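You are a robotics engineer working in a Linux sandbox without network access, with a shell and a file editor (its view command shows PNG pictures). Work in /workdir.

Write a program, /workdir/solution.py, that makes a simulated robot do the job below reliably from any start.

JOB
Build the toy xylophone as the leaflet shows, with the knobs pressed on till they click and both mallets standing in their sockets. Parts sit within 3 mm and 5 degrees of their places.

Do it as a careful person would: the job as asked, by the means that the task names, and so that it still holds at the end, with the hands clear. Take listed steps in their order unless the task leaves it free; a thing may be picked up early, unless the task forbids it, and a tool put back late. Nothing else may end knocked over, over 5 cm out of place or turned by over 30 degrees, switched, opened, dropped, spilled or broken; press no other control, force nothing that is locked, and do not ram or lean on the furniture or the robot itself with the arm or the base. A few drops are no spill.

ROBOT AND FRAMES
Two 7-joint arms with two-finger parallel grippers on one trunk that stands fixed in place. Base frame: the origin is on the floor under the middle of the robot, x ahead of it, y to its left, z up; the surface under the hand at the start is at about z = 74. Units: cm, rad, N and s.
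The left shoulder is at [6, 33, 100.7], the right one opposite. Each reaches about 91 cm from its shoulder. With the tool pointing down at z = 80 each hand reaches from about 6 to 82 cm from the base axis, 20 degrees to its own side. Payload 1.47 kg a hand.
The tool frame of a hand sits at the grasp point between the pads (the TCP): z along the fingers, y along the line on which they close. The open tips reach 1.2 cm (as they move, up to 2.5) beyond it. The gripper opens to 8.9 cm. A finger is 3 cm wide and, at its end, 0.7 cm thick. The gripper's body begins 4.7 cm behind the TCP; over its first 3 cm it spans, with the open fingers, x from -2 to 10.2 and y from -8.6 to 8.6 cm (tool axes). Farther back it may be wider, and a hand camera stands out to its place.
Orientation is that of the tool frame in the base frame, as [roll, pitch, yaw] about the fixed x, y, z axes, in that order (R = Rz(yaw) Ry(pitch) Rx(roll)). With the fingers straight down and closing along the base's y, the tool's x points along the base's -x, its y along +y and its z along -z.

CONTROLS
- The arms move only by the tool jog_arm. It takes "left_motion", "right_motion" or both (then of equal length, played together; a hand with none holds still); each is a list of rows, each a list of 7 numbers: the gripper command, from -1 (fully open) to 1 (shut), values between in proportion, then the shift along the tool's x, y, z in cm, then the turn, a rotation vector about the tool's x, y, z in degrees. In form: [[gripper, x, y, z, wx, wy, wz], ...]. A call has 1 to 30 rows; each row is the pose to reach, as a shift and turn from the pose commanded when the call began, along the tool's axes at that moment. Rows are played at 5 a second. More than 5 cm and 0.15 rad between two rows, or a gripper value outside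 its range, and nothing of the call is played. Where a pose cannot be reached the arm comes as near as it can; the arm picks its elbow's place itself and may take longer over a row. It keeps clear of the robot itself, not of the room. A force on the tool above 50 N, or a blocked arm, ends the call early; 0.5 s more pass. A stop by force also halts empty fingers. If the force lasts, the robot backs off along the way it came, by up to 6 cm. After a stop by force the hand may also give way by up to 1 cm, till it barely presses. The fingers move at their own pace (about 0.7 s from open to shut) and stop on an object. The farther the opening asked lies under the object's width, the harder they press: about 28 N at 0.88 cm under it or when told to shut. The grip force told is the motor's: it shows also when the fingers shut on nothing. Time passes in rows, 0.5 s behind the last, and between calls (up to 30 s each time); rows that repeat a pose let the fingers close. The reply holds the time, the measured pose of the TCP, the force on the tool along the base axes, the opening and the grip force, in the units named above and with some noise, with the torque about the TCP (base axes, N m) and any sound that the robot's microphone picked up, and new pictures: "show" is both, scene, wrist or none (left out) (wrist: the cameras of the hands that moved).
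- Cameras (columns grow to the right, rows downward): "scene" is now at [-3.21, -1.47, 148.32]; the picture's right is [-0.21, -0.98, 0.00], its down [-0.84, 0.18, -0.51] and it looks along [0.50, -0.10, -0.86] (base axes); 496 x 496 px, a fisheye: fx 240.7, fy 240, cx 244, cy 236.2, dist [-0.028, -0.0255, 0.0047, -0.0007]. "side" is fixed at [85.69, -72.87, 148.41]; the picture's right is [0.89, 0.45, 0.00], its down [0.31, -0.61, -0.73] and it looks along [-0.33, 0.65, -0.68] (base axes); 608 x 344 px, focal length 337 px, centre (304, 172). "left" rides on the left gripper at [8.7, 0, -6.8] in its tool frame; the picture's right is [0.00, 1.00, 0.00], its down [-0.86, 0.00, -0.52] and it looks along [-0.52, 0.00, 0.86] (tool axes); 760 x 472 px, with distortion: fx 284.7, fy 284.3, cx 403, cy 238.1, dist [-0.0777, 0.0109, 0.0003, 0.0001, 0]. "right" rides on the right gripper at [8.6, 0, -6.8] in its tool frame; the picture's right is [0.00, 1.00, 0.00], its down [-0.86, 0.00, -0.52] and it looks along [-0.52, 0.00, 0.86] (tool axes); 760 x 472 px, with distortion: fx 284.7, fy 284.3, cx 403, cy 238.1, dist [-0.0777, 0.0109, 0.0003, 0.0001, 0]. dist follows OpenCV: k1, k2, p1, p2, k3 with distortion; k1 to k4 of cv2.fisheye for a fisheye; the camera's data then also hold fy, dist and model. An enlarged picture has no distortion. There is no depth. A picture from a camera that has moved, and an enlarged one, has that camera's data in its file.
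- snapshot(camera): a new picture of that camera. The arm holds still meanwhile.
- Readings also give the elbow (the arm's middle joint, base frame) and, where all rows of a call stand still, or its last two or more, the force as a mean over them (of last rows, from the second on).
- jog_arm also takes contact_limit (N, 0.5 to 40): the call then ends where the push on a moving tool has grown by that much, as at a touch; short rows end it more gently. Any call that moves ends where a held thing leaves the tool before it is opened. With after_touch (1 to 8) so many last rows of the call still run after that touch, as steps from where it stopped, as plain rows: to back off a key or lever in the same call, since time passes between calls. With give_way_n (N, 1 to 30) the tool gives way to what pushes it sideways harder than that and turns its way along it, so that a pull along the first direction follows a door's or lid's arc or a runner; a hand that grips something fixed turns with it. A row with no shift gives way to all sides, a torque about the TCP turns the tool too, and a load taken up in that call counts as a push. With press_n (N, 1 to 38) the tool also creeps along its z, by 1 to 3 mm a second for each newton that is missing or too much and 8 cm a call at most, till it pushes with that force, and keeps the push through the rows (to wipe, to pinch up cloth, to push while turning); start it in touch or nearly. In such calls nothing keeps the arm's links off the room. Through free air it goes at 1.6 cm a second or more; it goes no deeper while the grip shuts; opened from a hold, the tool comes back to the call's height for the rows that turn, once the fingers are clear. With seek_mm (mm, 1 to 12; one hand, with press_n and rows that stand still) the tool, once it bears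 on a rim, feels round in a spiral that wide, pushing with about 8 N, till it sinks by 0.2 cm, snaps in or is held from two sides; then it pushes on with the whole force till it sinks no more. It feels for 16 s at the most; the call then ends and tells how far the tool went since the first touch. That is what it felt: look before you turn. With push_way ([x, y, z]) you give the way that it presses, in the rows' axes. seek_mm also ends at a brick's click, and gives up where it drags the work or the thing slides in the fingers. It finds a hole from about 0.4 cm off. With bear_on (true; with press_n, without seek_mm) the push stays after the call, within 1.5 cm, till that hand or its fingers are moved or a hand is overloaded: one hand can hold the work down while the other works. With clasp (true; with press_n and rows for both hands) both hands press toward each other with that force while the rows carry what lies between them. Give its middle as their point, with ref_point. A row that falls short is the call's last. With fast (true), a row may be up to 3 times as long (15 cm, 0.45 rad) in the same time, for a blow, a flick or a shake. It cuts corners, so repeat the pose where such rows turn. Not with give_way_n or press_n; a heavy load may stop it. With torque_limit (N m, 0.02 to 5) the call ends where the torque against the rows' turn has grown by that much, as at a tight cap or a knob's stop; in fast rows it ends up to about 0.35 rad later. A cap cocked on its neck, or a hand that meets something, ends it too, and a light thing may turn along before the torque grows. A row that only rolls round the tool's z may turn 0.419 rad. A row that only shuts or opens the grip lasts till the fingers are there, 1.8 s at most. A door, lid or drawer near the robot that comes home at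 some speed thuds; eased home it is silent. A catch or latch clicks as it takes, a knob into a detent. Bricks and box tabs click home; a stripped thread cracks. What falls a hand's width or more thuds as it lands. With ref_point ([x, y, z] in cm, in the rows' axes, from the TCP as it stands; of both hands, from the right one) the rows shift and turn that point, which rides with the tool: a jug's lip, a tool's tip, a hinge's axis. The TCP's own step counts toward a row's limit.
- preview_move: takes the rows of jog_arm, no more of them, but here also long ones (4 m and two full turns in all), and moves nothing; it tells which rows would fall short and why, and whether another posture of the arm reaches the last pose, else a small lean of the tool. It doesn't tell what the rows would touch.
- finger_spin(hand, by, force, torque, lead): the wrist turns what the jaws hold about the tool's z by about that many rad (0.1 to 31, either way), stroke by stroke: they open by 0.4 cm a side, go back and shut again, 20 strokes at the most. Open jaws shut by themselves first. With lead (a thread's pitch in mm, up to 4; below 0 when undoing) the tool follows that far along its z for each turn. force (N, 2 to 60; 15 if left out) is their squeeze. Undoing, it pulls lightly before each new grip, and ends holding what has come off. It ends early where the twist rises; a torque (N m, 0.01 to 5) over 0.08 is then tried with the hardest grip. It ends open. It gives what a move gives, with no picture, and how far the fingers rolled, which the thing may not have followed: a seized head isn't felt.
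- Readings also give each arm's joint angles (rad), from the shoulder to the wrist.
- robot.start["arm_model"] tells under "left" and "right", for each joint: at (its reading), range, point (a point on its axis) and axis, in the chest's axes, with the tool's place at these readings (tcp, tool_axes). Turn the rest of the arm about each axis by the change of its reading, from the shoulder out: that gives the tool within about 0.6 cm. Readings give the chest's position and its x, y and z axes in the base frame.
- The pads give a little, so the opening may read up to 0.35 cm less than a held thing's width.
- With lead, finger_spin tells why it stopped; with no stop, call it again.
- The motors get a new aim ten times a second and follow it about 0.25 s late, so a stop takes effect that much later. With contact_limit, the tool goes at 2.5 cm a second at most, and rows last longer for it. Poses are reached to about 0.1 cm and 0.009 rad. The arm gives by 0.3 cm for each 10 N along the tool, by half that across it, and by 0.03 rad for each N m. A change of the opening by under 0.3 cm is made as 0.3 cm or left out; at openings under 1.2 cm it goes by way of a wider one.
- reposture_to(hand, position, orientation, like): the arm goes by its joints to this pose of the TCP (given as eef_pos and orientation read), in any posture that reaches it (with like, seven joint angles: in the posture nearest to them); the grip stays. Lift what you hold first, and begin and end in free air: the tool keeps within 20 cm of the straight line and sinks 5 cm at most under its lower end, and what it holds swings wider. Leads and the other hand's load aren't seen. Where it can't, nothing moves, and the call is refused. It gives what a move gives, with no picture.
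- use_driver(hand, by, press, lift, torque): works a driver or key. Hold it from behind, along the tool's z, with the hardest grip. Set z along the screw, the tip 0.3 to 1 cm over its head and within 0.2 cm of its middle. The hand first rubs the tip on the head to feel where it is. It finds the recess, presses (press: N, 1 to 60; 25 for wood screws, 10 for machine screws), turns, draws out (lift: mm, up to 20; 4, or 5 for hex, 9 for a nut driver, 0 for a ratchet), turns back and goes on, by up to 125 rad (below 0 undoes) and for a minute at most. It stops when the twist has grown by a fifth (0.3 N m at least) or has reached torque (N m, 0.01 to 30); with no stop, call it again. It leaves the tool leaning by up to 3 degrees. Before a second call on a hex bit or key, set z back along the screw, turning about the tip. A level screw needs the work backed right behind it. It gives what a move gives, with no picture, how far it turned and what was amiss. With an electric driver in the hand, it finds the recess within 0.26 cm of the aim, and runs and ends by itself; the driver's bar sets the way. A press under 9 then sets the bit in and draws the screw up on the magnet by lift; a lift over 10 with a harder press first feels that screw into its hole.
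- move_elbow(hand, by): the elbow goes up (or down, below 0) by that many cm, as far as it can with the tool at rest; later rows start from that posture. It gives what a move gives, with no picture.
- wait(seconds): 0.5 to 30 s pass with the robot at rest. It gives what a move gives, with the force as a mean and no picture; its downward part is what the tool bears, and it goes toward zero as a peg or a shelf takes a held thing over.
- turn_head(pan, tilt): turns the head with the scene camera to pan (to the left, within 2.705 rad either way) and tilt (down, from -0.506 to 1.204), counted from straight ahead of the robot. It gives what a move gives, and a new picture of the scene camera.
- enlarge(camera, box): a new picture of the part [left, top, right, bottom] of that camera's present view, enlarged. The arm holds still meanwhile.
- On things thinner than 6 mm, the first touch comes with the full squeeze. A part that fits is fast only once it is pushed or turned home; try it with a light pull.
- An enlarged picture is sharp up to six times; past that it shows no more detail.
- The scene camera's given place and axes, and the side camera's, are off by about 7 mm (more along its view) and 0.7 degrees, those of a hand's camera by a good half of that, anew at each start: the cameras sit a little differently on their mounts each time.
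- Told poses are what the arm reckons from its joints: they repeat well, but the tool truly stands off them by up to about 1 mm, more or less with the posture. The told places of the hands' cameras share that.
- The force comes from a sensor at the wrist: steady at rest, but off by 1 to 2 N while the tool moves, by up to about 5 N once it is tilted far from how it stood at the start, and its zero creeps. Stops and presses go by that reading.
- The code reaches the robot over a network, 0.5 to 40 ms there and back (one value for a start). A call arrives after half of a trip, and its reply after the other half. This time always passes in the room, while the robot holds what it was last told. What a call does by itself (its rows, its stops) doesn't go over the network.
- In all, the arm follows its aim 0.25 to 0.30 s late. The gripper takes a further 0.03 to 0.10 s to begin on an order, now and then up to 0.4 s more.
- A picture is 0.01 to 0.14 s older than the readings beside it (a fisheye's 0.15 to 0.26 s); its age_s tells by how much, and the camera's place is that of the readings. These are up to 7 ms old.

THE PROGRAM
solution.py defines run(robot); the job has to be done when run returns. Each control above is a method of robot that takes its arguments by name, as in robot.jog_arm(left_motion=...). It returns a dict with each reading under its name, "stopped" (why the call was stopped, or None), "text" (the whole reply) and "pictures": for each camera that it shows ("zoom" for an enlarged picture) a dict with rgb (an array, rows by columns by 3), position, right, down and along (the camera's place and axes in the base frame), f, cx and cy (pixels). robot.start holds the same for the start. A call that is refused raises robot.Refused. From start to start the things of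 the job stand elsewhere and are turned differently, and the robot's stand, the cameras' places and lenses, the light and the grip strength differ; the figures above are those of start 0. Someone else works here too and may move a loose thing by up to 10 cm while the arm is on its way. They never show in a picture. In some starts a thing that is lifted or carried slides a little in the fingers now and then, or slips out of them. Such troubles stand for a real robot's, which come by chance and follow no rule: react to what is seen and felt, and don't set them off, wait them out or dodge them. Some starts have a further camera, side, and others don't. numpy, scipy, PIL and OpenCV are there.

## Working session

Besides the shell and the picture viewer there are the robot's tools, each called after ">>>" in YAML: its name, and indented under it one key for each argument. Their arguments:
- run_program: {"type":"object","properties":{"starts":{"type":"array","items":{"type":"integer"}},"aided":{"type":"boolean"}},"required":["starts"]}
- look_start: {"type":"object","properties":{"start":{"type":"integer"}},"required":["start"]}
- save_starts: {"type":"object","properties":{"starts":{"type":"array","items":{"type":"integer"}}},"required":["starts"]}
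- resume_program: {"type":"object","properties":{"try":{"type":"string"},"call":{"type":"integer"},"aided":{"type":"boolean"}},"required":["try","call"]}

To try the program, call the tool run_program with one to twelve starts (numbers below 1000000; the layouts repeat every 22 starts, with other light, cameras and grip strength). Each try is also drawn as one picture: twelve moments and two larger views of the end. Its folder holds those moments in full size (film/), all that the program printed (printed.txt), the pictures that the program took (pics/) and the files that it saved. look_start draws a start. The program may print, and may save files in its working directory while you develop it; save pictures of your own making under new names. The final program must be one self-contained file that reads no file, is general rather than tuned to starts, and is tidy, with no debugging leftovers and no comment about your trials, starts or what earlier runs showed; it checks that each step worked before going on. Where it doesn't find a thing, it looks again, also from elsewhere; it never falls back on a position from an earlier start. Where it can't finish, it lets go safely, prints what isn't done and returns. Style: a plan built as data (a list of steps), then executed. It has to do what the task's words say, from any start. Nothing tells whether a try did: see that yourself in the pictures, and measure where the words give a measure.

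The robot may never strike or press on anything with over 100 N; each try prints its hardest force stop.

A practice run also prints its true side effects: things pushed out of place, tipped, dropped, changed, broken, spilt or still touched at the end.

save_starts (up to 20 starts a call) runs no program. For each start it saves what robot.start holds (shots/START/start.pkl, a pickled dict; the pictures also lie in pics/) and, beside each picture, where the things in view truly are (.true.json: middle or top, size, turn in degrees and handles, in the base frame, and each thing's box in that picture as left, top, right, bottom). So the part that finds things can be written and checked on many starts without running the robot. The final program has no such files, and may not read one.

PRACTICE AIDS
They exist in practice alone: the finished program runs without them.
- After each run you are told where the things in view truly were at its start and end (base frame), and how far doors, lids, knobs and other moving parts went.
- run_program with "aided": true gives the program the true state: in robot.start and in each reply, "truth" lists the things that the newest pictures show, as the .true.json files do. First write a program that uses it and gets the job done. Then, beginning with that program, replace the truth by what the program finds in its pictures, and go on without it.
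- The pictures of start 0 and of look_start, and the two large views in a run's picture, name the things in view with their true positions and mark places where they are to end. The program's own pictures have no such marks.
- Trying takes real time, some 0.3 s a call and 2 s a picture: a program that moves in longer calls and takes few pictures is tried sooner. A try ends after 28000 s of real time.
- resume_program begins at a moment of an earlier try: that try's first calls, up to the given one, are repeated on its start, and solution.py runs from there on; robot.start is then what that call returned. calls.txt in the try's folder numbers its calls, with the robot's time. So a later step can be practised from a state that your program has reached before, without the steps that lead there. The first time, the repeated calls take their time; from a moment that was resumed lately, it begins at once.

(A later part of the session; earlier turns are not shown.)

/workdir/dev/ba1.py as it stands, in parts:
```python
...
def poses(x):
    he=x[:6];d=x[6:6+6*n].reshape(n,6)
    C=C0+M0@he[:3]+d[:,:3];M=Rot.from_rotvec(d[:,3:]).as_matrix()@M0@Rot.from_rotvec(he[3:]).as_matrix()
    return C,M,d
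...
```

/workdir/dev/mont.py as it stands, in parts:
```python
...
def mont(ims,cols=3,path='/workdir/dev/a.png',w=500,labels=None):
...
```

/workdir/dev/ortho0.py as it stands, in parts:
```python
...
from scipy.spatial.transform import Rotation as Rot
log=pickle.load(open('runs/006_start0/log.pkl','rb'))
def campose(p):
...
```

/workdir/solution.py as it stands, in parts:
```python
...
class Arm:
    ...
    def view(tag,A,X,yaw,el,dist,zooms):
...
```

View /workdir/dev/a.png

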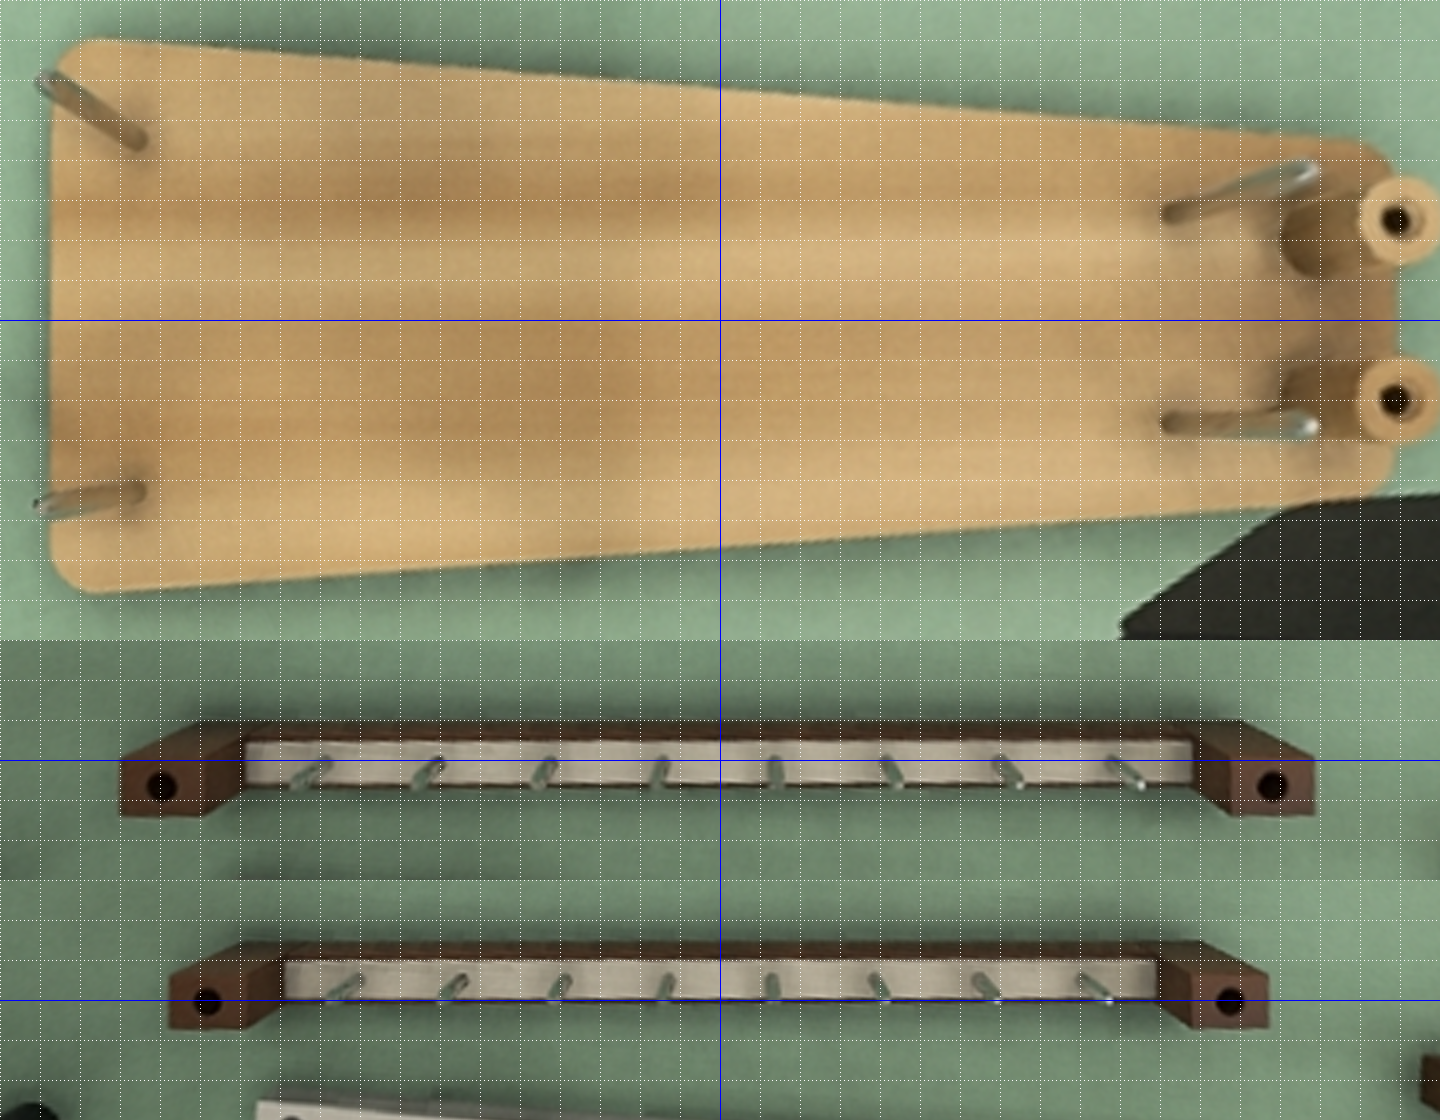

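```bash
cd /workdir; cat > src/00_head.py <<'E'
"""Builds the toy xylophone of the leaflet: rails, bars, keeper strips, knobs, mallets.

Lengths are in cm and angles in rad. A pose is a 4 x 4 matrix. The parts are found by
fitting their outlines to the pictures of the hand cameras, which are calibrated first.
"""
import itertools
from dataclasses import dataclass, field

import cv2
import numpy as np
from scipy.spatial import ConvexHull
from scipy.spatial.transform import Rotation

TABLE_Z = 74.0
UP = np.array([0.0, 0.0, 1.0])
DEG = np.pi / 180


# ---------------------------------------------------------------- poses

def pose(at=(0, 0, 0), turn=(0, 0, 0)):
    """The pose with this place and this rotation vector."""
    T = np.eye(4)
    T[:3, :3] = cv2.Rodrigues(np.array(turn, float))[0]
    T[:3, 3] = at
    return T


def upright(x, y, z, yaw=0.0):
    return pose((x, y, z), (0, 0, yaw))


def inv(T):
    out = np.eye(4)
    out[:3, :3] = T[:3, :3].T
    out[:3, 3] = -T[:3, :3].T @ T[:3, 3]
    return out


def apply(T, points):
    return np.asarray(points, float) @ T[:3, :3].T + T[:3, 3]


def rotvec(R):
    return Rotation.from_matrix(R[:3, :3]).as_rotvec()


def twist(T):
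    """Shift and rotation vector of a pose, as six numbers."""
    return np.r_[T[:3, 3], rotvec(T)]


def shifted(T, by):
    """T moved along the base axes."""
    return pose(by) @ T


def yaw_of(T):
    return np.arctan2(T[1, 0], T[0, 0])


def norm(v, axis=None):
    return np.linalg.norm(v, axis=axis)


def unit(v):
    return v / np.maximum(np.linalg.norm(v, axis=-1, keepdims=True), 1e-12)


def blend(A, B, s):
    """The pose at the share s of the way from A to B."""
    T = A @ pose(turn=s * rotvec(inv(A) @ B))
    T[:3, 3] = (1 - s) * A[:3, 3] + s * B[:3, 3]
    return T


def apart(A, B):
    """Distance and angle between two poses."""
    return norm(A[:3, 3] - B[:3, 3]), norm(rotvec(inv(A) @ B))

E
cat > src/10_solid.py <<'E'

# ---------------------------------------------------------------- solids

class Solid:
    """A convex body of one material."""

    def __init__(self, material, points):
        hull = ConvexHull(points)
        self.material, self.points = material, np.asarray(points, float)
        self.planes = np.unique(hull.equations.round(6), axis=0)
        self.centre = (self.points.min(0) + self.points.max(0)) / 2
        self.radius = norm(self.points - self.centre, 1).max()
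        face, corner = np.nonzero(hull.neighbors > np.arange(len(hull.neighbors))[:, None])
        ends = np.stack([hull.simplices[face, (corner + k) % 3] for k in (1, 2)], 1)
        sides = hull.equations[np.stack([face, hull.neighbors[face, corner]], 1)]
        crease = norm(sides[:, 0] - sides[:, 1], 1) > 1e-5
        self.edges, self.sides = self.points[ends[crease]], sides[crease]

    def outline(self, eye):
        """The edges that form the outline, as seen from a point."""
        facing = self.sides[..., :3] @ eye + self.sides[..., 3] > 0
        return self.edges[facing[:, 0] != facing[:, 1]]

    def hit(self, eye, rays):
        """How far each unit ray from the eye runs till it enters the body."""
        depth = np.full(len(rays), np.inf)
        to_centre = self.centre - eye
        near = np.nonzero(to_centre @ to_centre - (rays @ to_centre) ** 2 < self.radius ** 2)[0]
        if len(near):
            slope = rays[near] @ self.planes[:, :3].T
            slope[np.abs(slope) < 1e-9] = 1e-9
            t = -(self.planes[:, :3] @ eye + self.planes[:, 3]) / slope
            enter = np.where(slope < 0, t, 0).max(1)
            leave = np.where(slope > 0, t, np.inf).min(1)
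            depth[near] = np.where(enter < leave, enter, np.inf)
        return depth

    def distance(self, points):
        """A lower bound for the distance of each point from the body, below 0 inside."""
        return (points @ self.planes[:, :3].T + self.planes[:, 3]).max(-1)


def box(material, xs, ys, zs):
    return Solid(material, list(itertools.product(xs, ys, zs)))


def lathe(material, x, y, profile, sides=24):
    """A turned body round an upright axis; the profile lists (radius, height)."""
    a = np.arange(sides) * 2 * np.pi / sides
    grow = 2 / (1 + np.cos(np.pi / sides))
    return Solid(material, [(x + grow * r * c, y + grow * r * s, z)
                            for r, z in profile for c, s in zip(np.cos(a), np.sin(a))])


def cast(scene, eye, rays):
    """Depth and material of what each ray meets first; a scene lists (pose, solids)."""
    depth, material = np.full(len(rays), np.inf), np.full(len(rays), "table", "U8")
    for T, solids in scene:
        own_eye, own_rays = apply(inv(T), eye), rays @ T[:3, :3]
        for solid in solids:
            t = solid.hit(own_eye, own_rays)
            nearer = t < depth
            depth[nearer], material[nearer] = t[nearer], solid.material
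    return depth, material

E
python3 - <<'E'
import pickle,numpy as np,json,cv2
from scipy.spatial.transform import Rotation as Rot
np.set_printoptions(precision=2,suppress=True,linewidth=200)
# colour statistics relative to table
def proj(p,X):
    M=np.array([p['right'],p['down'],p['along']]).T
    Y=(X-p['position'])@M; x=Y[...,0]/Y[...,2]; y=Y[...,1]/Y[...,2]
    k1,k2,p1,p2,k3=p.get('dist',[0]*5); r=x*x+y*y; s=1+k1*r+k2*r*r
    return np.stack([p['f']*(x*s)+p['cx'],p.get('fy',p['f'])*(y*s)+p['cy']],-1)
C={};Tb=[]
for i in range(22):
    s=pickle.load(open(f'shots/{i}/start.pkl','rb'))
    for h in('left','right'):
        p=s['pictures'][h];im=cv2.blur(p['rgb'].astype(np.float32),(3,3))
        tab=np.median(im[:200].reshape(-1,3),0);Tb.append(tab)
        for t in json.load(open(f'shots/{i}/pics/000_{h}.true.json'))['things']:
            c=np.array(t['centre']);
            if t['name']=='mallet':c[2]=88.4
            if 'base' in t['name']:c[2]=75.2
            if 'bar' in t['name']:c[2]=74.9
            u,v=proj(p,c)
            if 60<u<700 and 20<v<275: C.setdefault(t['name'],[]).append(im[int(v),int(u)]/tab*[135,168,138])
Tb=np.array(Tb);print('table',Tb.mean(0),Tb.std(0),Tb.min(0),Tb.max(0),np.log(Tb[:,0]/Tb[:,1]).std(),np.log(Tb[:,2]/Tb[:,1]).std())
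for k,v in C.items():
    v=np.array(v);L=np.log(v+8);F=np.c_[L[:,0]-L[:,1],L[:,2]-L[:,1],L.mean(1)]
    print(k,len(v),np.median(v,0),np.median(F,0),1.48*np.median(abs(F-np.median(F,0)),0))
E
```

```text
table [137.95 165.07 142.18] [12.78 14.69 14.5 ] [113.22 132.11 112.89] [167.89 201.44 184.22] 0.038543716 0.03263081
xylophone base 40 [163.77 142.28  92.04] [ 0.14 -0.41  4.92] [0.02 0.02 0.05]
red bar 24 [157.99  49.93  42.57] [ 1.05 -0.13  4.38] [0.08 0.04 0.17]
orange bar 33 [202.8  114.61  55.38] [ 0.53 -0.66  4.76] [0.04 0.14 0.1 ]
green bar 25 [ 44.36 119.16  55.2 ] [-0.87 -0.69  4.32] [0.05 0.02 0.07]
blue bar 36 [ 53.64  91.68 153.2 ] [-0.43  0.45  4.58] [0.17 0.11 0.15]
purple bar 15 [ 91.81  60.83 120.98] [0.36 0.59 4.55] [0.07 0.07 0.18]
pink bar 26 [198.72 120.65 147.61] [0.49 0.21 5.07] [0.05 0.03 0.09]
black knob 8 [42.02 46.66 43.04] [-0.08 -0.09  3.95] [0.03 0.03 0.11]
teal bar 25 [ 52.01 146.67 136.6 ] [-0.9  -0.06  4.7 ] [0.21 0.01 0.11]
yellow bar 19 [181.12 154.63  33.58] [ 0.14 -1.35  4.72] [0.02 0.15 0.14]
brown rail 12 [126.43 141.55 118.54] [-0.08 -0.15  4.91] [0.05 0.03 0.23]
white keeper strip 6 [185.58 196.26 178.92] [-0.06 -0.09  5.27] [0.   0.01 0.06]
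mallet 2 [146.32  45.41  39.32] [ 1.06 -0.12  4.29] [0.02 0.01 0.01]
```

```bash
cd /workdir; cat > src/30_view.py <<'E'

# ---------------------------------------------------------------- pictures

COLOURS = {
    "table": (135, 168, 138), "wood": (178, 146, 96), "brown": (72, 50, 38),
    "white": (186, 190, 174), "steel": (122, 128, 112), "black": (36, 39, 37),
    "bore": (48, 32, 16), "red": (160, 52, 45), "orange": (203, 115, 55),
    "yellow": (185, 156, 36), "green": (44, 119, 55), "teal": (52, 147, 137),
    "blue": (52, 88, 150), "purple": (94, 61, 122), "pink": (199, 118, 147),
}


def hue_space(rgb):
    """Two colour ratios and a damped brightness, so that shade matters little."""
    r, g, b = np.moveaxis(np.log(np.maximum(np.asarray(rgb, np.float32), 0) + 8), -1, 0)
    return np.stack([r - g, b - g, 0.13 * (r + g + b)], -1)


HUES = {name: hue_space(rgb) for name, rgb in COLOURS.items()}


def table_gain(rgb):
    """The gains that give the table its usual colour; None if little of it shows."""
    pixels = rgb[::6, ::6].reshape(-1, 3).astype(np.float32)
    gain = np.ones(3, np.float32)
    for width in (0.2, 0.1):
        table = norm(hue_space(pixels * gain) - HUES["table"], 1) < width
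        if table.mean() < 0.1:
            return None
        gain = np.float32(COLOURS["table"] / np.median(pixels[table], 0))
    return gain


class View:
    """A picture of a hand camera, with the pose of that camera."""

    def __init__(self, picture, gain, mount):
        self.told = np.eye(4)
        axes = np.array([picture[k] for k in ("right", "down", "along")]).T
        self.told[:3, :3] = Rotation.from_matrix(axes).as_matrix()
        self.told[:3, 3] = picture["position"]
        self.pose = self.told @ mount
        self.focal = np.array([picture["f"], picture.get("fy", picture["f"])])
        self.centre = np.array([picture["cx"], picture["cy"]]) - PIXEL_MIDDLE
        self.dist = np.array(picture.get("dist", np.zeros(5)), float)
        self.rgb, self.gain = np.ascontiguousarray(picture["rgb"]), gain
        self.size = np.array(self.rgb.shape[1::-1])
        self.own = []

    @property
    def eye(self):
        return self.pose[:3, 3]

    def distorted(self, xy):
        k1, k2, p1, p2, k3 = self.dist
        x, y = xy[..., 0], xy[..., 1]
        r = x * x + y * y
        s = 1 + r * (k1 + r * (k2 + r * k3))
        return np.stack([x * s + 2 * p1 * x * y + p2 * (r + 2 * x * x),
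                         y * s + 2 * p2 * x * y + p1 * (r + 2 * y * y)], -1)

    def project(self, points, camera=None):
        local = apply(inv(self.pose if camera is None else camera), points)
        xy = np.clip(local[..., :2] / np.maximum(local[..., 2:], 1e-3), -2.5, 2.5)
        return self.distorted(xy) * self.focal + self.centre

    def rays(self, pixels):
        seen = (np.asarray(pixels, float) - self.centre) / self.focal
        xy = seen.copy()
        for _ in range(8):
            xy += seen - self.distorted(xy)
        return unit(np.concatenate([xy, np.ones_like(xy[..., :1])], -1)) @ self.pose[:3, :3].T

    def on_plane(self, pixels, z):
        rays = self.rays(pixels)
        return self.eye + rays * (z - self.eye[2]) / np.minimum(rays[..., 2:], -1e-3)

    def inside(self, pixels, margin=4):
        return ((pixels > margin) & (pixels < self.size - 1 - margin)).all(-1)

    def sample(self, pixels):
        """Balanced colours at a 2-d array of pixels."""
        return self.gain * cv2.remap(self.rgb.astype(np.float32), pixels.astype(np.float32),
                                     None, cv2.INTER_LINEAR, borderMode=cv2.BORDER_REPLICATE)

E
cat > src/35_match.py <<'E'

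# ---------------------------------------------------------------- fitting outlines

@dataclass
class Matches:
    """Points on the outline of a part, and where a picture shows that outline."""
    view: View
    points: np.ndarray
    normals: np.ndarray
    pixels: np.ndarray
    weights: np.ndarray
    expected: int

    def errors(self, T, camera=None):
        return ((self.view.project(apply(T, self.points), camera) - self.pixels) * self.normals).sum(1)


def outline_points(view, T, solids, spacing):
    """Evenly spread points on the outlines, with their directions and materials."""
    eye = apply(inv(T), view.eye)
    points, tangents, materials = [], [], []
    for solid in solids:
        edges = solid.outline(eye)
        lengths = norm(unit(edges[:, 1] - eye) - unit(edges[:, 0] - eye), 1) * view.focal[0]
        ends = np.cumsum(lengths)
        along = np.arange(spacing / 2, lengths.sum(), spacing)
        k = np.minimum(np.searchsorted(ends, along), len(ends) - 1)
        share = (ends[k] - along) / lengths[k]
        points.append(edges[k, 1] + share[:, None] * (edges[k, 0] - edges[k, 1]))
        tangents.append(unit(edges[k, 1] - edges[k, 0]))
        materials += [solid.material] * len(k)
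    return np.concatenate(points), np.concatenate(tangents), np.array(materials, "U8")


def clear_outline(view, T, solids, scene, spacing):
    """The outline points that show between two materials, with their outward normals."""
    points, tangents, own = outline_points(view, T, solids, spacing)
    world = apply(T, points)
    pixels = view.project(world)
    step = unit(view.project(apply(T, points + 0.01 * tangents)) - pixels)
    normals = step[:, ::-1] * (1, -1)
    keep = view.inside(pixels) & ((world - view.eye) @ view.pose[:3, 2] > 2)
    points, own, world, pixels, normals = (a[keep] for a in (points, own, world, pixels, normals))
    offsets = np.array([0, -2.6, -0.8, 0.8, 2.6])
    rays = view.rays(pixels + offsets[:, None, None] * normals)
    depth, seen = cast([(T, solids)] + scene + view.own, view.eye, rays.reshape(-1, 3))
    depth, seen = depth.reshape(5, -1), seen.reshape(5, -1)
    flip = seen[3] == own
    other = np.where(flip, seen[2], seen[3])
    keep = ((depth[0] > norm(world - view.eye, 1) - 0.15) & (seen[1] == seen[2]) & (seen[3] == seen[4])
            & ((seen[2] == own) != flip) & np.isin(other, list(HUES)))
    normals = np.where(flip[:, None], -normals, normals)
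    return points[keep], pixels[keep], normals[keep], own[keep], other[keep]


def match(view, T, solids, scene, reach, spacing=4.0):
    """Looks for the outline of a part within `reach` pixels of where the pose T puts it."""
    points, pixels, normals, own, other = clear_outline(view, T, solids, scene, spacing)
    if not len(points):
        return Matches(view, points, normals, pixels, np.zeros(0), 0)
    pad = 6
    s = np.arange(-2 * int(reach) - pad, 2 * int(reach) + pad + 1) / 2
    line = pixels[:, None] + s[:, None] * normals[:, None]
    beside = normals[:, None, ::-1] * (1, -1)
    profile = sum(view.sample(line + k * beside) for k in (-1, 0, 1)) / 3
    hues = hue_space(profile)
    from_own, from_other = (norm(hues - np.array([HUES[m] for m in side])[:, None], 2)
                            for side in (own, other))
    likeness = (from_other + 0.03) / (from_own + from_other + 0.06)
    at = np.arange(pad, len(s) - pad)
    drop = sum(likeness[:, at - k] - likeness[:, at + k] for k in (1, 2, 3, 4)) / 4
    score = drop * np.exp(-(from_own[:, at - 4] / 0.6) ** 2) * (1 - 0.3 * (s[at] / (reach + 1)) ** 2)
    best = score.argmax(1)
    rows = np.arange(len(points))[:, None]
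    window = profile[rows, at[best][:, None] + np.arange(-pad, pad + 1)]
    inner, outer = window[:, 1:3].mean(1), window[:, -3:-1].mean(1)
    contrast = norm(inner - outer, 1)
    share = ((window[:, 3:-3] - outer[:, None]) * (inner - outer)[:, None]).sum(2)
    share = np.clip(share / np.maximum(contrast, 1)[:, None] ** 2, -0.1, 1.1)
    found = s[at[best]] + (share - 0.5).sum(1) / 2
    good = (score.max(1) > 0.13) & (contrast > 14)
    weights = np.clip(contrast / 50, 0, 1) * np.where(own == "steel", 0.5, 1)
    return Matches(view, points[good], normals[good], (pixels + found[:, None] * normals)[good],
                   weights[good], len(points))

E
cat > dev/measure.py <<'E'
import pickle,sys
exec(open('src/00_head.py').read()+open('src/10_solid.py').read()+'PIXEL_MIDDLE=0.0\n'+open('src/30_view.py').read()+open('src/35_match.py').read())
sys.path.insert(0,'dev');from mont import mont
np.set_printoptions(precision=3,suppress=True,linewidth=200)
G=dict(bx0=-16.7,bx1=16.7,bw0=7.05,bw1=4.4,br=1.2,bh=1.2,px0=-14.55,px1=11.15,py0=4.4,py1=2.6,pr=.28,ph=6.5,pc=.5,pt=.11,sx=14.8,sy=2.,sr=.95,sh=3.7,
 rl=13.85,rb=11.9,rw=.7,rh=2.9,rm=1.2,fw=.55,fh=1.45,pp=2.8,pir=.2,pih=2.7,hx=12.85,hr=.35,kl=13.85,kw=.7,kh=1.,khx=12.85,khr=.35,
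 bl=7.5,bw=1.2,bt=1.,bhx=4.14,bhr=.28,nr=.9,nh=1.7,nc=1.1,nt=.2,mr=1.1,msr=.3,hl=5.,hw=2.2,hh=4.)
def models(g):
    class O:pass
    o=O();o.__dict__.update(g);g=o
    sl=(g.bw0-g.bw1)/(g.bx1-g.bx0);q=np.hypot(1,sl);pts=[]
    for x in(g.bx0+g.br,g.bx1-g.br):
        y=g.bw0-sl*(x-g.bx0)-g.br*q
        for sg in(-1,1):
            for a in np.arange(0,2*np.pi,np.pi/16)-sg*np.arctan(sl)*0:
                for r,z in((g.br-.05,0),(g.br,.05),(g.br,g.bh-.05),(g.br-.05,g.bh)): pts.append((x+r*np.cos(a),sg*y+r*np.sin(a),z))
    base=[Solid('wood',pts)]
    for sg in(-1,1):
        for x,y in((g.px0,g.py0),(g.px1,g.py1)): base.append(lathe('steel',x,sg*y,[(g.pr,g.bh),(g.pr,g.ph-g.pc),(g.pt,g.ph)]))
        base.append(lathe('wood',g.sx,sg*g.sy,[(g.sr,g.bh),(g.sr,g.sh)]))
    rail=[box('brown',(-g.rb,g.rb),(-g.rw,g.rw),(0,g.rm)),box('white',(-g.rb,g.rb),(-g.fw,g.fw),(g.rm,g.fh))]
    for sg in(-1,1): rail+=[box('brown',(sg*g.rb,sg*g.rl),(-g.rw,g.rw),(0,g.rh)),lathe('black',sg*g.hx,0,[(g.hr,g.rh-.01),(g.hr,g.rh+.003)])]
    for k in range(8): rail.append(lathe('steel',(k-3.5)*g.pp,0,[(g.pir,g.fh),(g.pir,g.pih-.35),(.08,g.pih)],12))
    keeper=[box('white',(-g.kl,g.kl),(-g.kw,g.kw),(0,g.kh))]+[lathe('black',sg*g.khx,0,[(g.khr,g.kh-.01),(g.khr,g.kh+.003)]) for sg in(-1,1)]
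    bar=[box('red',(-g.bl,g.bl),(-g.bw,g.bw),(0,g.bt))]+[lathe('black',sg*g.bhx,0,[(g.bhr,g.bt-.01),(g.bhr,g.bt+.003)]) for sg in(-1,1)]
    knob=[lathe('black',0,0,[(g.nr,0)]+[(g.nt+(g.nr-g.nt)*np.cos(a),g.nc+(g.nh-g.nc)*np.sin(a)) for a in np.linspace(0,np.pi/2,6)])]
    mallet=[lathe('red',0,0,[(max(.01,g.mr*np.cos(a)),13.9+g.mr*np.sin(a)) for a in np.linspace(-np.pi/2,np.pi/2,15)]),lathe('wood',0,0,[(g.msr,0),(g.msr,13)])]
    holder=[box('brown',(-g.hl,g.hl),(-g.hw,g.hw),(0,g.hh))]
    return dict(base=base,rail=rail,keeper=keeper,bar=bar,knob=knob,mallet=mallet,holder=holder)
parts=[('base',45.3,-2.7,-156),('rail',69.1,14.4,-94),('keeper',74.4,13.1,-89),('bar',40.5,18.9,4),('knob',59.9,18,0),('rail',70.7,-19.7,-91),('keeper',75.8,-19,-93),('mallet',67.4,-39.3,0),('mallet',72.9,-38.7,0),('holder',70.1,-39,6)]
Ts=[upright(x,y,74+.5*(k=='mallet'),a*DEG) for k,x,y,a in parts]
log=pickle.load(open('runs/006_start0/log.pkl','rb'))
mount={'left':pose([0.37,-0.02,-0.555],np.radians([-0.059,-0.131,-0.115])),'right':np.eye(4)}
NOM=np.eye(4);NOM[:3,:3]=Rotation.from_euler('y',-31.1,degrees=True).as_matrix()@np.array([[0,-1,0],[1,0,0],[0,0,1.]]);NOM[:3,3]=8.65,0,-6.75
hand=[box('hand',(-1.9,1.9),(s*4.2,s*7),(-3.5,1.5)) for s in(-1,1)]+[box('hand',(-2.2,2.2),(s*3,s*9),(-7,-2.2)) for s in(-1,1)]+[box('hand',(-2,4.3),(-6,6),(-8,-4.9))]
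views=[];grp=[];gi=-1
for tag,h,p in log:
    if 'dist' in p: gain=table_gain(p['rgb']);gi+=1
    v=View(p,gain,mount[h]);v.hand=h;v.g=gi;v.own=[(v.told@inv(NOM),hand)];v.zoom='dist' not in p;views.append(v)
keys=list(G);ng=gi+1
x=np.zeros(len(keys)+6*len(Ts)+12+6*ng+4)
oP=len(keys);oM=oP+6*len(Ts);oV=oM+12;oC=oV+6*ng
sig=np.r_[np.full(len(keys),.3),np.concatenate([[1,1,.3,.02,.02,.01] if p[0]=='mallet' else [1,1,.1,.002,.002,.05] for p in parts]),np.tile([.6,.6,.6,.01,.01,.01],2),np.tile([.02]*3+[.0004]*3,ng),[1,1,1,1]]
for k,s in dict(bh=.2,ph=.03,rh=.03,kh=.02,bt=.02,nh=.03).items(): sig[keys.index(k)]=s
def state(x):
    T=[Ts[i]@pose(x[oP+6*i:oP+6*i+3],x[oP+6*i+3:oP+6*i+6]) for i in range(len(Ts))]
    cams=[]
    for v in views:
        m=x[oM+6*(v.hand=='right'):][:6];d=x[oV+6*v.g:][:6]
        cams.append(v.told@mount[v.hand]@pose(m[:3]+d[:3],m[3:]+d[3:]))
    return T,cams
def bary(sols,P):
    # express points as (solid, vertex a, vertex b, share) so they follow parameter changes
    out=np.zeros((len(P),4));best=np.full(len(P),9.)
    for si,s in enumerate(sols):
        e=s.edges;d=e[:,1]-e[:,0]
        near=np.nonzero(norm(P-s.centre,1)<s.radius+.01)[0]
        if not len(near):continue
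        t=np.clip(np.einsum('nek,ek->ne',P[near,None]-e[:,0],d)/(d*d).sum(1),0,1)
        r=norm(P[near,None]-e[:,0]-t[...,None]*d,2);k=r.argmin(1);rr=r[np.arange(len(near)),k]
        for n,kk,q,tt in zip(near,k,rr,t[np.arange(len(near)),k]):
            if q<best[n]: best[n]=q;out[n]=si,norm(s.points-e[kk,0],1).argmin(),norm(s.points-e[kk,1],1).argmin(),tt
    return out
for it,reach in enumerate([14,10,6,4,3,2]):
    g={k:G[k]+x[i] for i,k in enumerate(keys)};M=models(g);T,cams=state(x);obs=[]
    for vi,v in enumerate(views):
        v.pose=cams[vi]
        for i,p in enumerate(parts):
            if norm(T[i][:3,3]-v.eye)>48: continue
            m=match(v,T[i],M[p[0]],[(T[j],M[parts[j][0]]) for j in range(len(parts)) if j!=i],reach*(2 if v.zoom else 1)*(1.5 if v.hand=='right' else 1),6)
            if len(m.points)>5:
                b=bary(M[p[0]],m.points);off=np.cumsum([0]+[len(s.points) for s in M[p[0]]]);si=b[:,0].astype(int)
                obs.append((vi,i,m,off[si]+b[:,1].astype(int),off[si]+b[:,2].astype(int),b[:,3:]))
    def verts(x):
        M=models({k:G[k]+x[i] for i,k in enumerate(keys)});return {k:np.concatenate([s.points for s in v]) for k,v in M.items()}
    def f(x,V):
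        T,cams=state(x);r=[]
        for vi,i,m,a,b,t in obs:
            W=V[parts[i][0]];m.points=W[a]*(1-t)+W[b]*t;v=views[vi]
            r.append(m.errors(T[i],cams[vi])+m.normals@x[oC+2*v.zoom:][:2])
        return np.concatenate(r)
    V=verts(x);r=f(x,V);J=np.zeros((len(r),len(x)),np.float32)
    for k in range(len(x)):
        y=x.copy();y[k]+=1e-4;J[:,k]=(f(y,verts(y) if k<oP else V)-r)/1e-4
    w0=np.concatenate([o[2].weights*(.6 if views[o[0]].zoom else 1) for o in obs]);dx=np.zeros(len(x))
    for c in np.geomspace(reach,max(.5,reach/6),8):
        e=r+J@dx;w=w0**2/(1+(e/c)**2)**2/1.**2
        H=(J.T@(J*w[:,None]))+np.diag(sig**-2.);dx=-np.linalg.solve(H,J.T@(w*r)+x/sig**2)
    x+=dx;print(it,len(r),'med',np.median(abs(r+J@dx)))
sd=np.sqrt(np.diag(np.linalg.inv(H)))
print('; '.join(f'{k} {G[k]+x[i]:.3f}±{sd[i]:.3f}' for i,k in enumerate(keys)))
T,cams=state(x)
for p,t in zip(parts,T):print(p[0],t[:3,3],np.degrees(rotvec(t)))
for h in(0,1):print('mount',twist(mount[['left','right'][h]]@pose(x[oM+6*h:][:3],x[oM+6*h+3:][:3]))*[1,1,1,57.3,57.3,57.3],sd[oM+6*h:][:6]*[1,1,1,57.3,57.3,57.3])
print('pp',x[oC:],sd[oC:]);print('view sd',x[oV:oC].reshape(-1,6).std(0))
ims=[];ids=[9,13,15,19,23,36,21,47,22]
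for vi in ids:
    im=views[vi].rgb.copy()
    for o in obs:
        if o[0]==vi:
            o[2].points=verts(x)[parts[o[1]][0]][o[3]]*(1-o[5])+verts(x)[parts[o[1]][0]][o[4]]*o[5]
            for q,e in zip(views[vi].project(apply(T[o[1]],o[2].points),cams[vi]),o[2].errors(T[o[1]],cams[vi])): cv2.circle(im,(int(q[0]),int(q[1])),2,(0,0,255) if abs(e)<1 else (255,0,0),-1)
    ims.append(im)
mont(ims,labels=ids)
E
time python3 dev/measure.py
```

```text
0 11134 med 0.2128254468215247
1 11603 med 0.20564293543128798
2 11552 med 0.19281428876283563
3 11218 med 0.15858758531692124
4 11022 med 0.15103977949085973
5 10911 med 0.14800422814262318
bx0 -16.631±0.133; bx1 16.696±0.133; bw0 6.972±0.006; bw1 4.387±0.004; br 1.209±0.016; bh 1.284±0.014; px0 -14.479±0.133; px1 11.108±0.133; py0 4.355±0.012; py1 2.581±0.005; pr 0.300±0.003; ph 6.498±0.030; pc 0.570±0.050; pt -0.025±0.042; sx 14.706±0.133; sy 1.998±0.004; sr 0.994±0.004; sh 3.912±0.013; rl 13.840±0.010; rb 11.870±0.009; rw 0.684±0.002; rh 2.913±0.006; rm 1.149±0.006; fw 0.495±0.002; fh 1.270±0.006; pp 2.811±0.003; pir 0.200±0.006; pih 2.849±0.030; hx 12.850±0.017; hr 0.354±0.012; kl 13.834±0.016; kw 0.419±0.007; kh 0.990±0.019; khx 12.988±0.049; khr 0.599±0.023; bl 7.486±0.010; bw 1.196±0.002; bt 0.961±0.007; bhx 4.136±0.011; bhr 0.274±0.003; nr 0.891±0.003; nh 1.687±0.028; nc 1.098±0.027; nt -0.164±0.159; mr 1.086±0.004; msr 0.298±0.002; hl 4.511±0.012; hw 2.607±0.006; hh 3.996±0.025
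base [45.319 -2.668 74.262] [  -0.079    0.033 -155.705]
rail [69.183 14.449 73.945] [ -0.15    0.054 -93.971]
keeper [74.71  13.156 73.918] [ -0.063  -0.055 -89.031]
bar [40.478 18.904 74.02 ] [-0.018  0.104  3.785]
knob [59.966 18.037 74.019] [-0.002 -0.     0.348]
rail [ 70.758 -19.738  73.945] [ -0.039   0.011 -91.208]
keeper [ 76.191 -18.853  73.902] [  0.031   0.022 -92.411]
mallet [ 67.411 -39.475  74.534] [-0.21   0.07   0.005]
mallet [ 73.014 -38.835  74.528] [-0.255  0.06   0.011]
holder [ 70.203 -39.134  73.959] [-0.008 -0.028  6.563]
mount [ 0.326 -0.007 -0.61   0.026 -0.116 -0.185] [0.01  0.015 0.019 0.021 0.02  0.02 ]
mount [-0.343 -0.077 -0.157  0.111 -0.305  0.021] [0.055 0.051 0.072 0.068 0.085 0.053]
pp [-0.486 -0.494 -0.457 -0.304] [0.053 0.057 0.174 0.22 ]
view sd [0.013 0.014 0.011 0.    0.    0.   ]
real	0m31.385s
user	0m35.193s
sys	0m0.404s
```

View /workdir/dev/a.png

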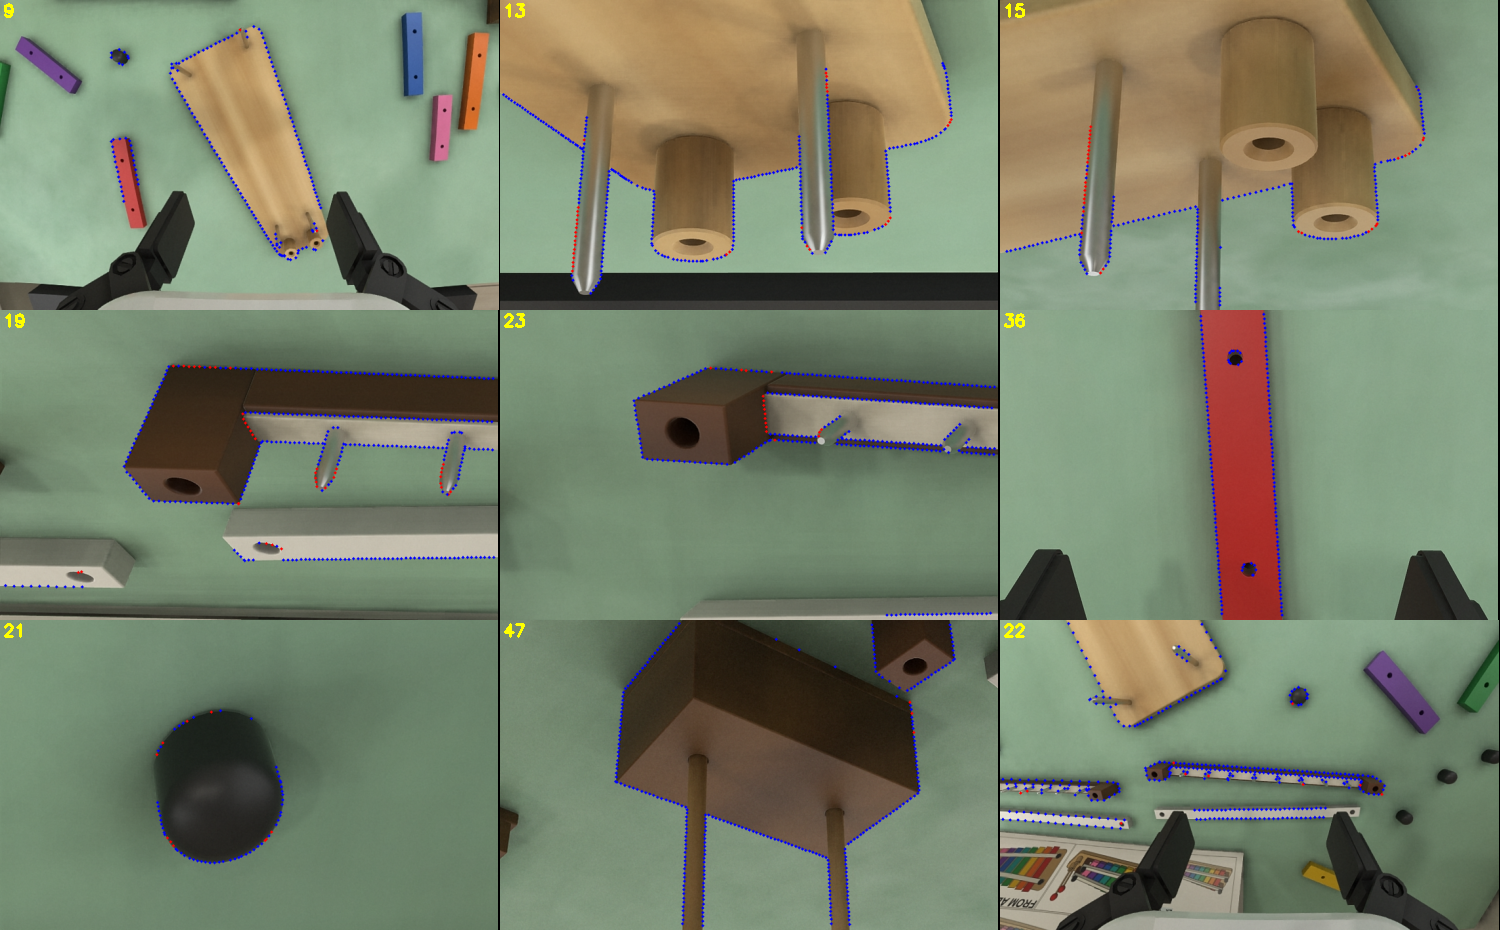

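```bash
cd /workdir; python3 - <<'E'
import re
s=open('src/30_view.py').read()
s=s.replace('''HUES = {name: hue_space(rgb) for name, rgb in COLOURS.items()}
''','''HUES = {name: hue_space(rgb) for name, rgb in COLOURS.items()}


def unlike(hues, wanted):
    """How far hues lie from a material's, allowing for shade and some shine."""
    off = hues - wanted
    light = off[..., 2] - np.clip(off[..., 2], -0.2, 0.06)
    return np.sqrt(off[..., 0] ** 2 + off[..., 1] ** 2 + 1.5 * light ** 2)
''').replace('np.array([picture["cx"], picture["cy"]]) - PIXEL_MIDDLE','np.array([picture["cx"], picture["cy"]]) - 0.5')
s=s.replace('"white": (186, 190, 174)','"white": (190, 190, 176)')
open('src/30_view.py','w').write(s)
s=open('src/35_match.py').read()
s=s.replace('norm(hues - np.array([HUES[m] for m in side])[:, None], 2)','unlike(hues, np.array([HUES[m] for m in side])[:, None])')
open('src/35_match.py','w').write(s)
s=open('dev/measure.py').read()
s=s.replace('G=dict(bx0','G=dict(bz=.3,bx0').replace('bh=1.2,','bh=1.55,').replace('((g.br-.05,0),(g.br,.05),','((g.br-.05,g.bz),(g.br,g.bz+.05),').replace('hl=5.,hw=2.2','hl=4.5,hw=2.6').replace('sh=3.7','sh=4.15').replace('fh=1.45','fh=1.3').replace('fw=.55','fw=.5').replace('rm=1.2','rm=1.15')
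s=s.replace("dict(bh=.2,","dict(kw=.01,bh=.2,").replace("keys=list(G)","G['kw']=.7;keys=list(G)").replace("mount={'left':pose([0.37,-0.02,-0.555],np.radians([-0.059,-0.131,-0.115])),'right':np.eye(4)}","mount={'left':pose([0.326,-0.007,-0.61],np.radians([0.026,-0.116,-0.185])),'right':pose([-.34,-.08,-.16],np.radians([.11,-.3,0]))}")
s=s.replace("[1,1,.1,.002,.002,.05] for","[1,1,.03,.002,.002,.05] for").replace("[14,10,6,4,3,2]","[8,5,4,3,2,2]").replace("sig[keys.index(k)]=s","sig[keys.index(k)]=s\nsig[keys.index('bx1')]=.002")
open('dev/measure.py','w').write(s)
E
python3 dev/measure.py
```

```text
0 11768 med 0.17150128064039905
1 11810 med 0.16268393198844605
2 11735 med 0.1610968390048414
3 11704 med 0.1560944196496783
4 11607 med 0.15386430130561682
5 11584 med 0.15223730163546612
bz 0.281±0.028; bx0 -16.620±0.015; bx1 16.700±0.002; bw0 6.971±0.006; bw1 4.388±0.004; br 1.204±0.016; bh 1.564±0.027; px0 -14.469±0.017; px1 11.117±0.010; py0 4.354±0.012; py1 2.582±0.005; pr 0.299±0.003; ph 6.504±0.026; pc 0.296±0.043; pt 0.128±0.035; sx 14.715±0.008; sy 2.000±0.004; sr 0.993±0.004; sh 4.191±0.028; rl 13.842±0.009; rb 11.871±0.009; rw 0.685±0.002; rh 2.912±0.006; rm 1.148±0.006; fw 0.495±0.002; fh 1.268±0.006; pp 2.812±0.004; pir 0.200±0.006; pih 2.847±0.031; hx 12.847±0.015; hr 0.352±0.008; kl 13.843±0.012; kw 0.689±0.004; kh 0.961±0.011; khx 12.851±0.015; khr 0.344±0.008; bl 7.490±0.010; bw 1.197±0.002; bt 0.961±0.007; bhx 4.138±0.010; bhr 0.275±0.003; nr 0.888±0.003; nh 1.686±0.027; nc 1.128±0.026; nt -0.186±0.164; mr 1.085±0.004; msr 0.298±0.002; hl 4.507±0.010; hw 2.604±0.006; hh 3.980±0.015
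base [45.329 -2.667 74.005] [  -0.072    0.016 -155.7  ]
rail [69.184 14.448 73.97 ] [ -0.152   0.054 -93.97 ]
keeper [74.444 13.144 73.97 ] [ -0.063  -0.056 -89.022]
bar [40.48  18.904 74.034] [-0.021  0.1    3.786]
knob [59.967 18.037 74.023] [ 0.004 -0.001  0.098]
rail [ 70.755 -19.726  73.978] [ -0.02    0.017 -91.19 ]
keeper [ 75.865 -19.025  73.983] [ -0.005  -0.011 -92.476]
mallet [ 67.419 -39.458  74.551] [-0.209  0.061  0.009]
mallet [ 73.011 -38.815  74.542] [-0.247  0.085  0.005]
holder [ 70.205 -39.116  74.001] [-0.01  -0.034  6.582]
mount [ 0.328  0.004 -0.629  0.029 -0.122 -0.188] [0.01  0.012 0.014 0.02  0.02  0.019]
mount [-0.339 -0.054 -0.14   0.124 -0.282  0.008] [0.053 0.049 0.067 0.068 0.082 0.05 ]
pp [ 0.002 -0.012  0.025  0.148] [0.052 0.057 0.173 0.221]
view sd [0.013 0.015 0.012 0.    0.    0.   ]
```

```bash
cd /workdir
python3 - <<'E'
import pickle,numpy as np
from scipy.spatial.transform import Rotation as Rot
np.set_printoptions(precision=3,suppress=True,linewidth=200)
s=pickle.load(open('shots/0/start.pkl','rb'))
def fk(m,q):
    T=np.eye(4);P=[];A=[]
    for p,a,q0,qq in zip(m['point'],m['axis'],m['at'],q):
        p=np.array(p);a=np.array(a);P.append(T[:3,:3]@p+T[:3,3]);A.append(T[:3,:3]@a)
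        R=Rot.from_rotvec(a*(qq-q0)).as_matrix();D=np.eye(4);D[:3,:3]=R;D[:3,3]=p-R@p;T=T@D
    return np.array(P),np.array(A),T[:3,:3]@m['tcp']+T[:3,3],T[:3,:3]@np.array(m['tool_axes']).T
for h in('left','right'):
    m=s['arm_model'][h]
    P,A,t,R=fk(m,np.zeros(7));print(h);print(np.c_[P,A]);print(t,R.T)
    for q4 in np.arange(-.05,1.2,.15):
        P,A,t,R=fk(m,[0,0,0,q4,0,0,0]);print(round(q4,2),round(np.linalg.norm(P[5]-P[0]),2),end='; ')
import json,glob
print()
for i in range(22):
    T={}
    for f in glob.glob(f'shots/{i}/pics/*.true.json'):
        for t in json.load(open(f))['things']: T[(t['name'],tuple(t['centre']))]=t
    o=[]
    for t in T.values():
        c=np.array(t['centre'][:2]);d=min(np.linalg.norm(c-[6,33]),np.linalg.norm(c-[6,-33]))
        if 'base' in t['name']: o.insert(0,f"base {c} {t['yaw']}")
        elif d>75: o.append(f"{t['name'].split()[0]} {c} y{t['yaw']:.0f} d{d:.0f}")
    print(i,len(T),' | '.join(o))
E
```

```text
left
[[ 6.    33.     0.     0.     0.    -1.   ]
 [ 6.    33.     0.     0.     1.     0.   ]
 [ 6.    33.    29.296  0.     0.    -1.   ]
 [11.244 33.001 29.305  0.     1.    -0.   ]
 [ 3.491 33.    63.564  0.    -0.    -1.   ]
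 [ 3.491 33.    63.564  0.     1.    -0.   ]
 [-4.106 33.007 73.262  0.    -0.    -1.   ]]
[-4.107 33.01  88.242] [[-1.  0. -0.]
 [-0. -1.  0.]
 [-0.  0.  1.]]
-0.05 63.27; 0.1 64.17; 0.25 64.72; 0.4 64.9; 0.55 64.71; 0.7 64.17; 0.85 63.27; 1.0 62.01; 1.15 60.41; right
[[  6.    -33.      0.      0.      0.      1.   ]
 [  6.    -33.      0.     -0.      1.      0.   ]
 [  5.996 -33.     29.301   0.      0.      1.   ]
 [ 11.246 -32.993  29.296   0.      1.     -0.   ]
 [  3.499 -33.001  63.549   0.      0.      1.   ]
 [  3.499 -33.001  63.549   0.      1.     -0.   ]
 [ -4.098 -32.99   73.241   0.      0.      1.   ]]
[ -4.096 -32.989  88.221] [[-1. -0.  0.]
 [ 0. -1.  0.]
 [ 0.  0.  1.]]
-0.05 63.26; 0.1 64.16; 0.25 64.7; 0.4 64.88; 0.55 64.7; 0.7 64.15; 0.85 63.25; 1.0 62.0; 1.15 60.4; 
0 16 base [45.3 -2.7] -156.0 | yellow [87.5 26.6] y-29 d82
1 16 base [55.8 -3.6] -93.0 | pink [ 83.2 -26.2] y91 d77 | white [77.6  8.1] y-89 d76
2 16 base [57.7 -4. ] -86.0 | pink [ 89.7 -42.6] y99 d84
3 16 base [57.7 10.3] -83.0 | green [83.7 37.3] y-141 d78
4 16 base [56.7  1.4] -89.0 | purple [83.2 46. ] y71 d78 | mallet [ 83.7 -31.8] y94 d78 | black [89.9 28.3] y87 d84
5 16 base [46.2  1. ] -33.0 | orange [ 83.5 -32.9] y46 d78 | black [85.8 38.4] y138 d80
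6 16 base [53.6 -7.9] -87.0 | brown [77.3 -9.3] y-89 d75
7 16 base [54.6 -6.2] -101.0
8 16 base [45.4  0.3] 2.0
9 16 base [48.3 -3.1] -74.0 | white [ 90.  -32.4] y-78 d84 | black [82.  29.3] y136 d76
10 16 base [47.1  7. ] -156.0 | green [81.5 39.5] y148 d76 | blue [ 86.3 -27.1] y153 d81
11 16 base [51.2  7.3] -96.0
12 16 base [44.6 -5. ] 143.0 | red [87.6 30.5] y37 d82 | orange [ 83.5 -35.7] y57 d78
13 16 base [57.1  8.3] -91.0 | mallet [ 82.3 -25.5] y66 d77 | mallet [ 87.4 -27.8] y66 d82
14 16 base [53.8 -4.1] -92.0
15 16 base [46.6 -4.1] -149.0 | pink [ 82.  -44.2] y-148 d77 | black [88.3 41.4] y127 d83
16 16 base [57.5 -2.5] -97.0 | teal [ 81.5 -40.9] y5 d76 | black [88.8 37.1] y100 d83
17 16 base [50.3 -3. ] -83.0
18 16 base [ 49.1 -11.7] -176.0 | blue [ 86.2 -34.6] y148 d80
19 16 base [44.3 -4.3] 60.0
20 16 base [46.2 -8. ] -59.0 | purple [90.7 19.7] y27 d86
21 16 base [43.4 -4.7] 2.0
```

```bash
cd /workdir; cat > dev/arm_tmp.py <<'E'
import pickle,time
def tool(at,yaw,pitch=0,roll=0):
    """Camera side toward yaw; pitch>0 swings the tips toward the camera side."""
    return upright(*at,yaw)@pose(turn=(np.pi,0,0))@pose(turn=(0,pitch,0))@pose(turn=(roll,0,0))
def wrap(a): return (a+np.pi)%(2*np.pi)-np.pi
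class Arm:
    def __init__(s,robot,side,st):
        s.robot,s.side,s.st=robot,side,st;s.grip=-1;s.shoulder=np.array([6,33 if side=='left' else -33,100.7])
        s.aim=s.measured()
    def measured(s):
        d=s.st['last'];T=pose(d[s.side+'_eef_pos']);T[:3,:3]=Rotation.from_euler('xyz',d[s.side+'_orientation']).as_matrix();return T
    def split(s,T):
        z=T[:3,2];ax=np.cross(-UP,z);swing=unit(ax)*np.arccos(np.clip(-z[2],-1,1))
        yaw=yaw_of(pose(turn=-swing)@T);w=T[:3,3]-24.7*z-s.shoulder;az=np.arctan2(w[1],w[0])
        return np.r_[T[:3,3],swing,az+wrap(yaw-az)]
    def line(s,A,B):
        a,b=s.split(A),s.split(B)
        n=int(max(1,np.ceil(norm(b[:3]-a[:3])/4),np.ceil((norm(b[3:6]-a[3:6])+abs(b[6]-a[6]))/.14)))
        return [pose(v[:3],v[3:6])@tool((0,0,0),v[6]) for v in (a+(b-a)*k/n for k in range(1,n+1))]
    def play(s,Ts,**kw):
        for i in range(0,len(Ts),30):
            rows=[[s.grip,*(twist(inv(s.aim)@T)*[1,1,1,1/DEG,1/DEG,1/DEG])] for T in Ts[i:i+30]]
            o=s.robot.jog_arm(**{s.side+'_motion':rows},**(kw if i+30>=len(Ts) else {}));s.st['last']=o;s.aim=Ts[i:i+30][-1]
            d,a=apart(s.aim,s.measured())
            if o['stopped'] or d>.3 or a>.03:
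                print('off',s.side,round(d,2),round(a,3),o['stopped'],[l for l in o['text'].split('\n') if ':' not in l or 'short' in l],o[s.side+'_joint angles']);s.aim=s.measured()
        return o
    def go(s,T,hold=2,**kw): return s.play(s.line(s.aim,T)+[T]*hold,**kw)
def cam_at(at,yaw,el):
    T=tool((0,0,0),yaw,(31-el)*DEG);return shifted(T,np.array(at)-apply(T,[8.65,0,-6.75]))
E
cat src/00_head.py dev/arm_tmp.py > solution.py; cat >> solution.py <<'E'
def run(robot):
    t0=time.time()
    st={'last':robot.start};L=Arm(robot,'left',st);R=Arm(robot,'right',st);log=[]
    def shot(A,T):
        o=A.go(T,3,show='wrist');log.append(dict(side=A.side,pic=o['pictures'][A.side],eef=A.measured(),aim=A.aim,q=o[A.side+'_joint angles']));print(A.side,o[A.side+'_joint angles'],o[A.side+'_elbow'])
    R.go(cam_at((45,-45,114),0,0))
    for at,yaw,el in (((48,35,114),10,0),((76,36,114),0,0),((74,4,114),-20,0),((50,0,110),-40,0),((50,0,106),-130,8),((50,0,106),50,8)):
        shot(L,cam_at(at,yaw*DEG,el))
    L.go(cam_at((45,42,114),0,0))
    for at,yaw,el in (((48,-35,114),-10,0),((76,-38,114),0,0),((74,-8,114),20,0),((50,0,110),40,0),((50,0,106),130,8),((50,0,106),-50,8)):
        shot(R,cam_at(at,yaw*DEG,el))
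    pickle.dump(log,open('log.pkl','wb'));print('real',time.time()-t0)
E
```

```text
(no output)
```

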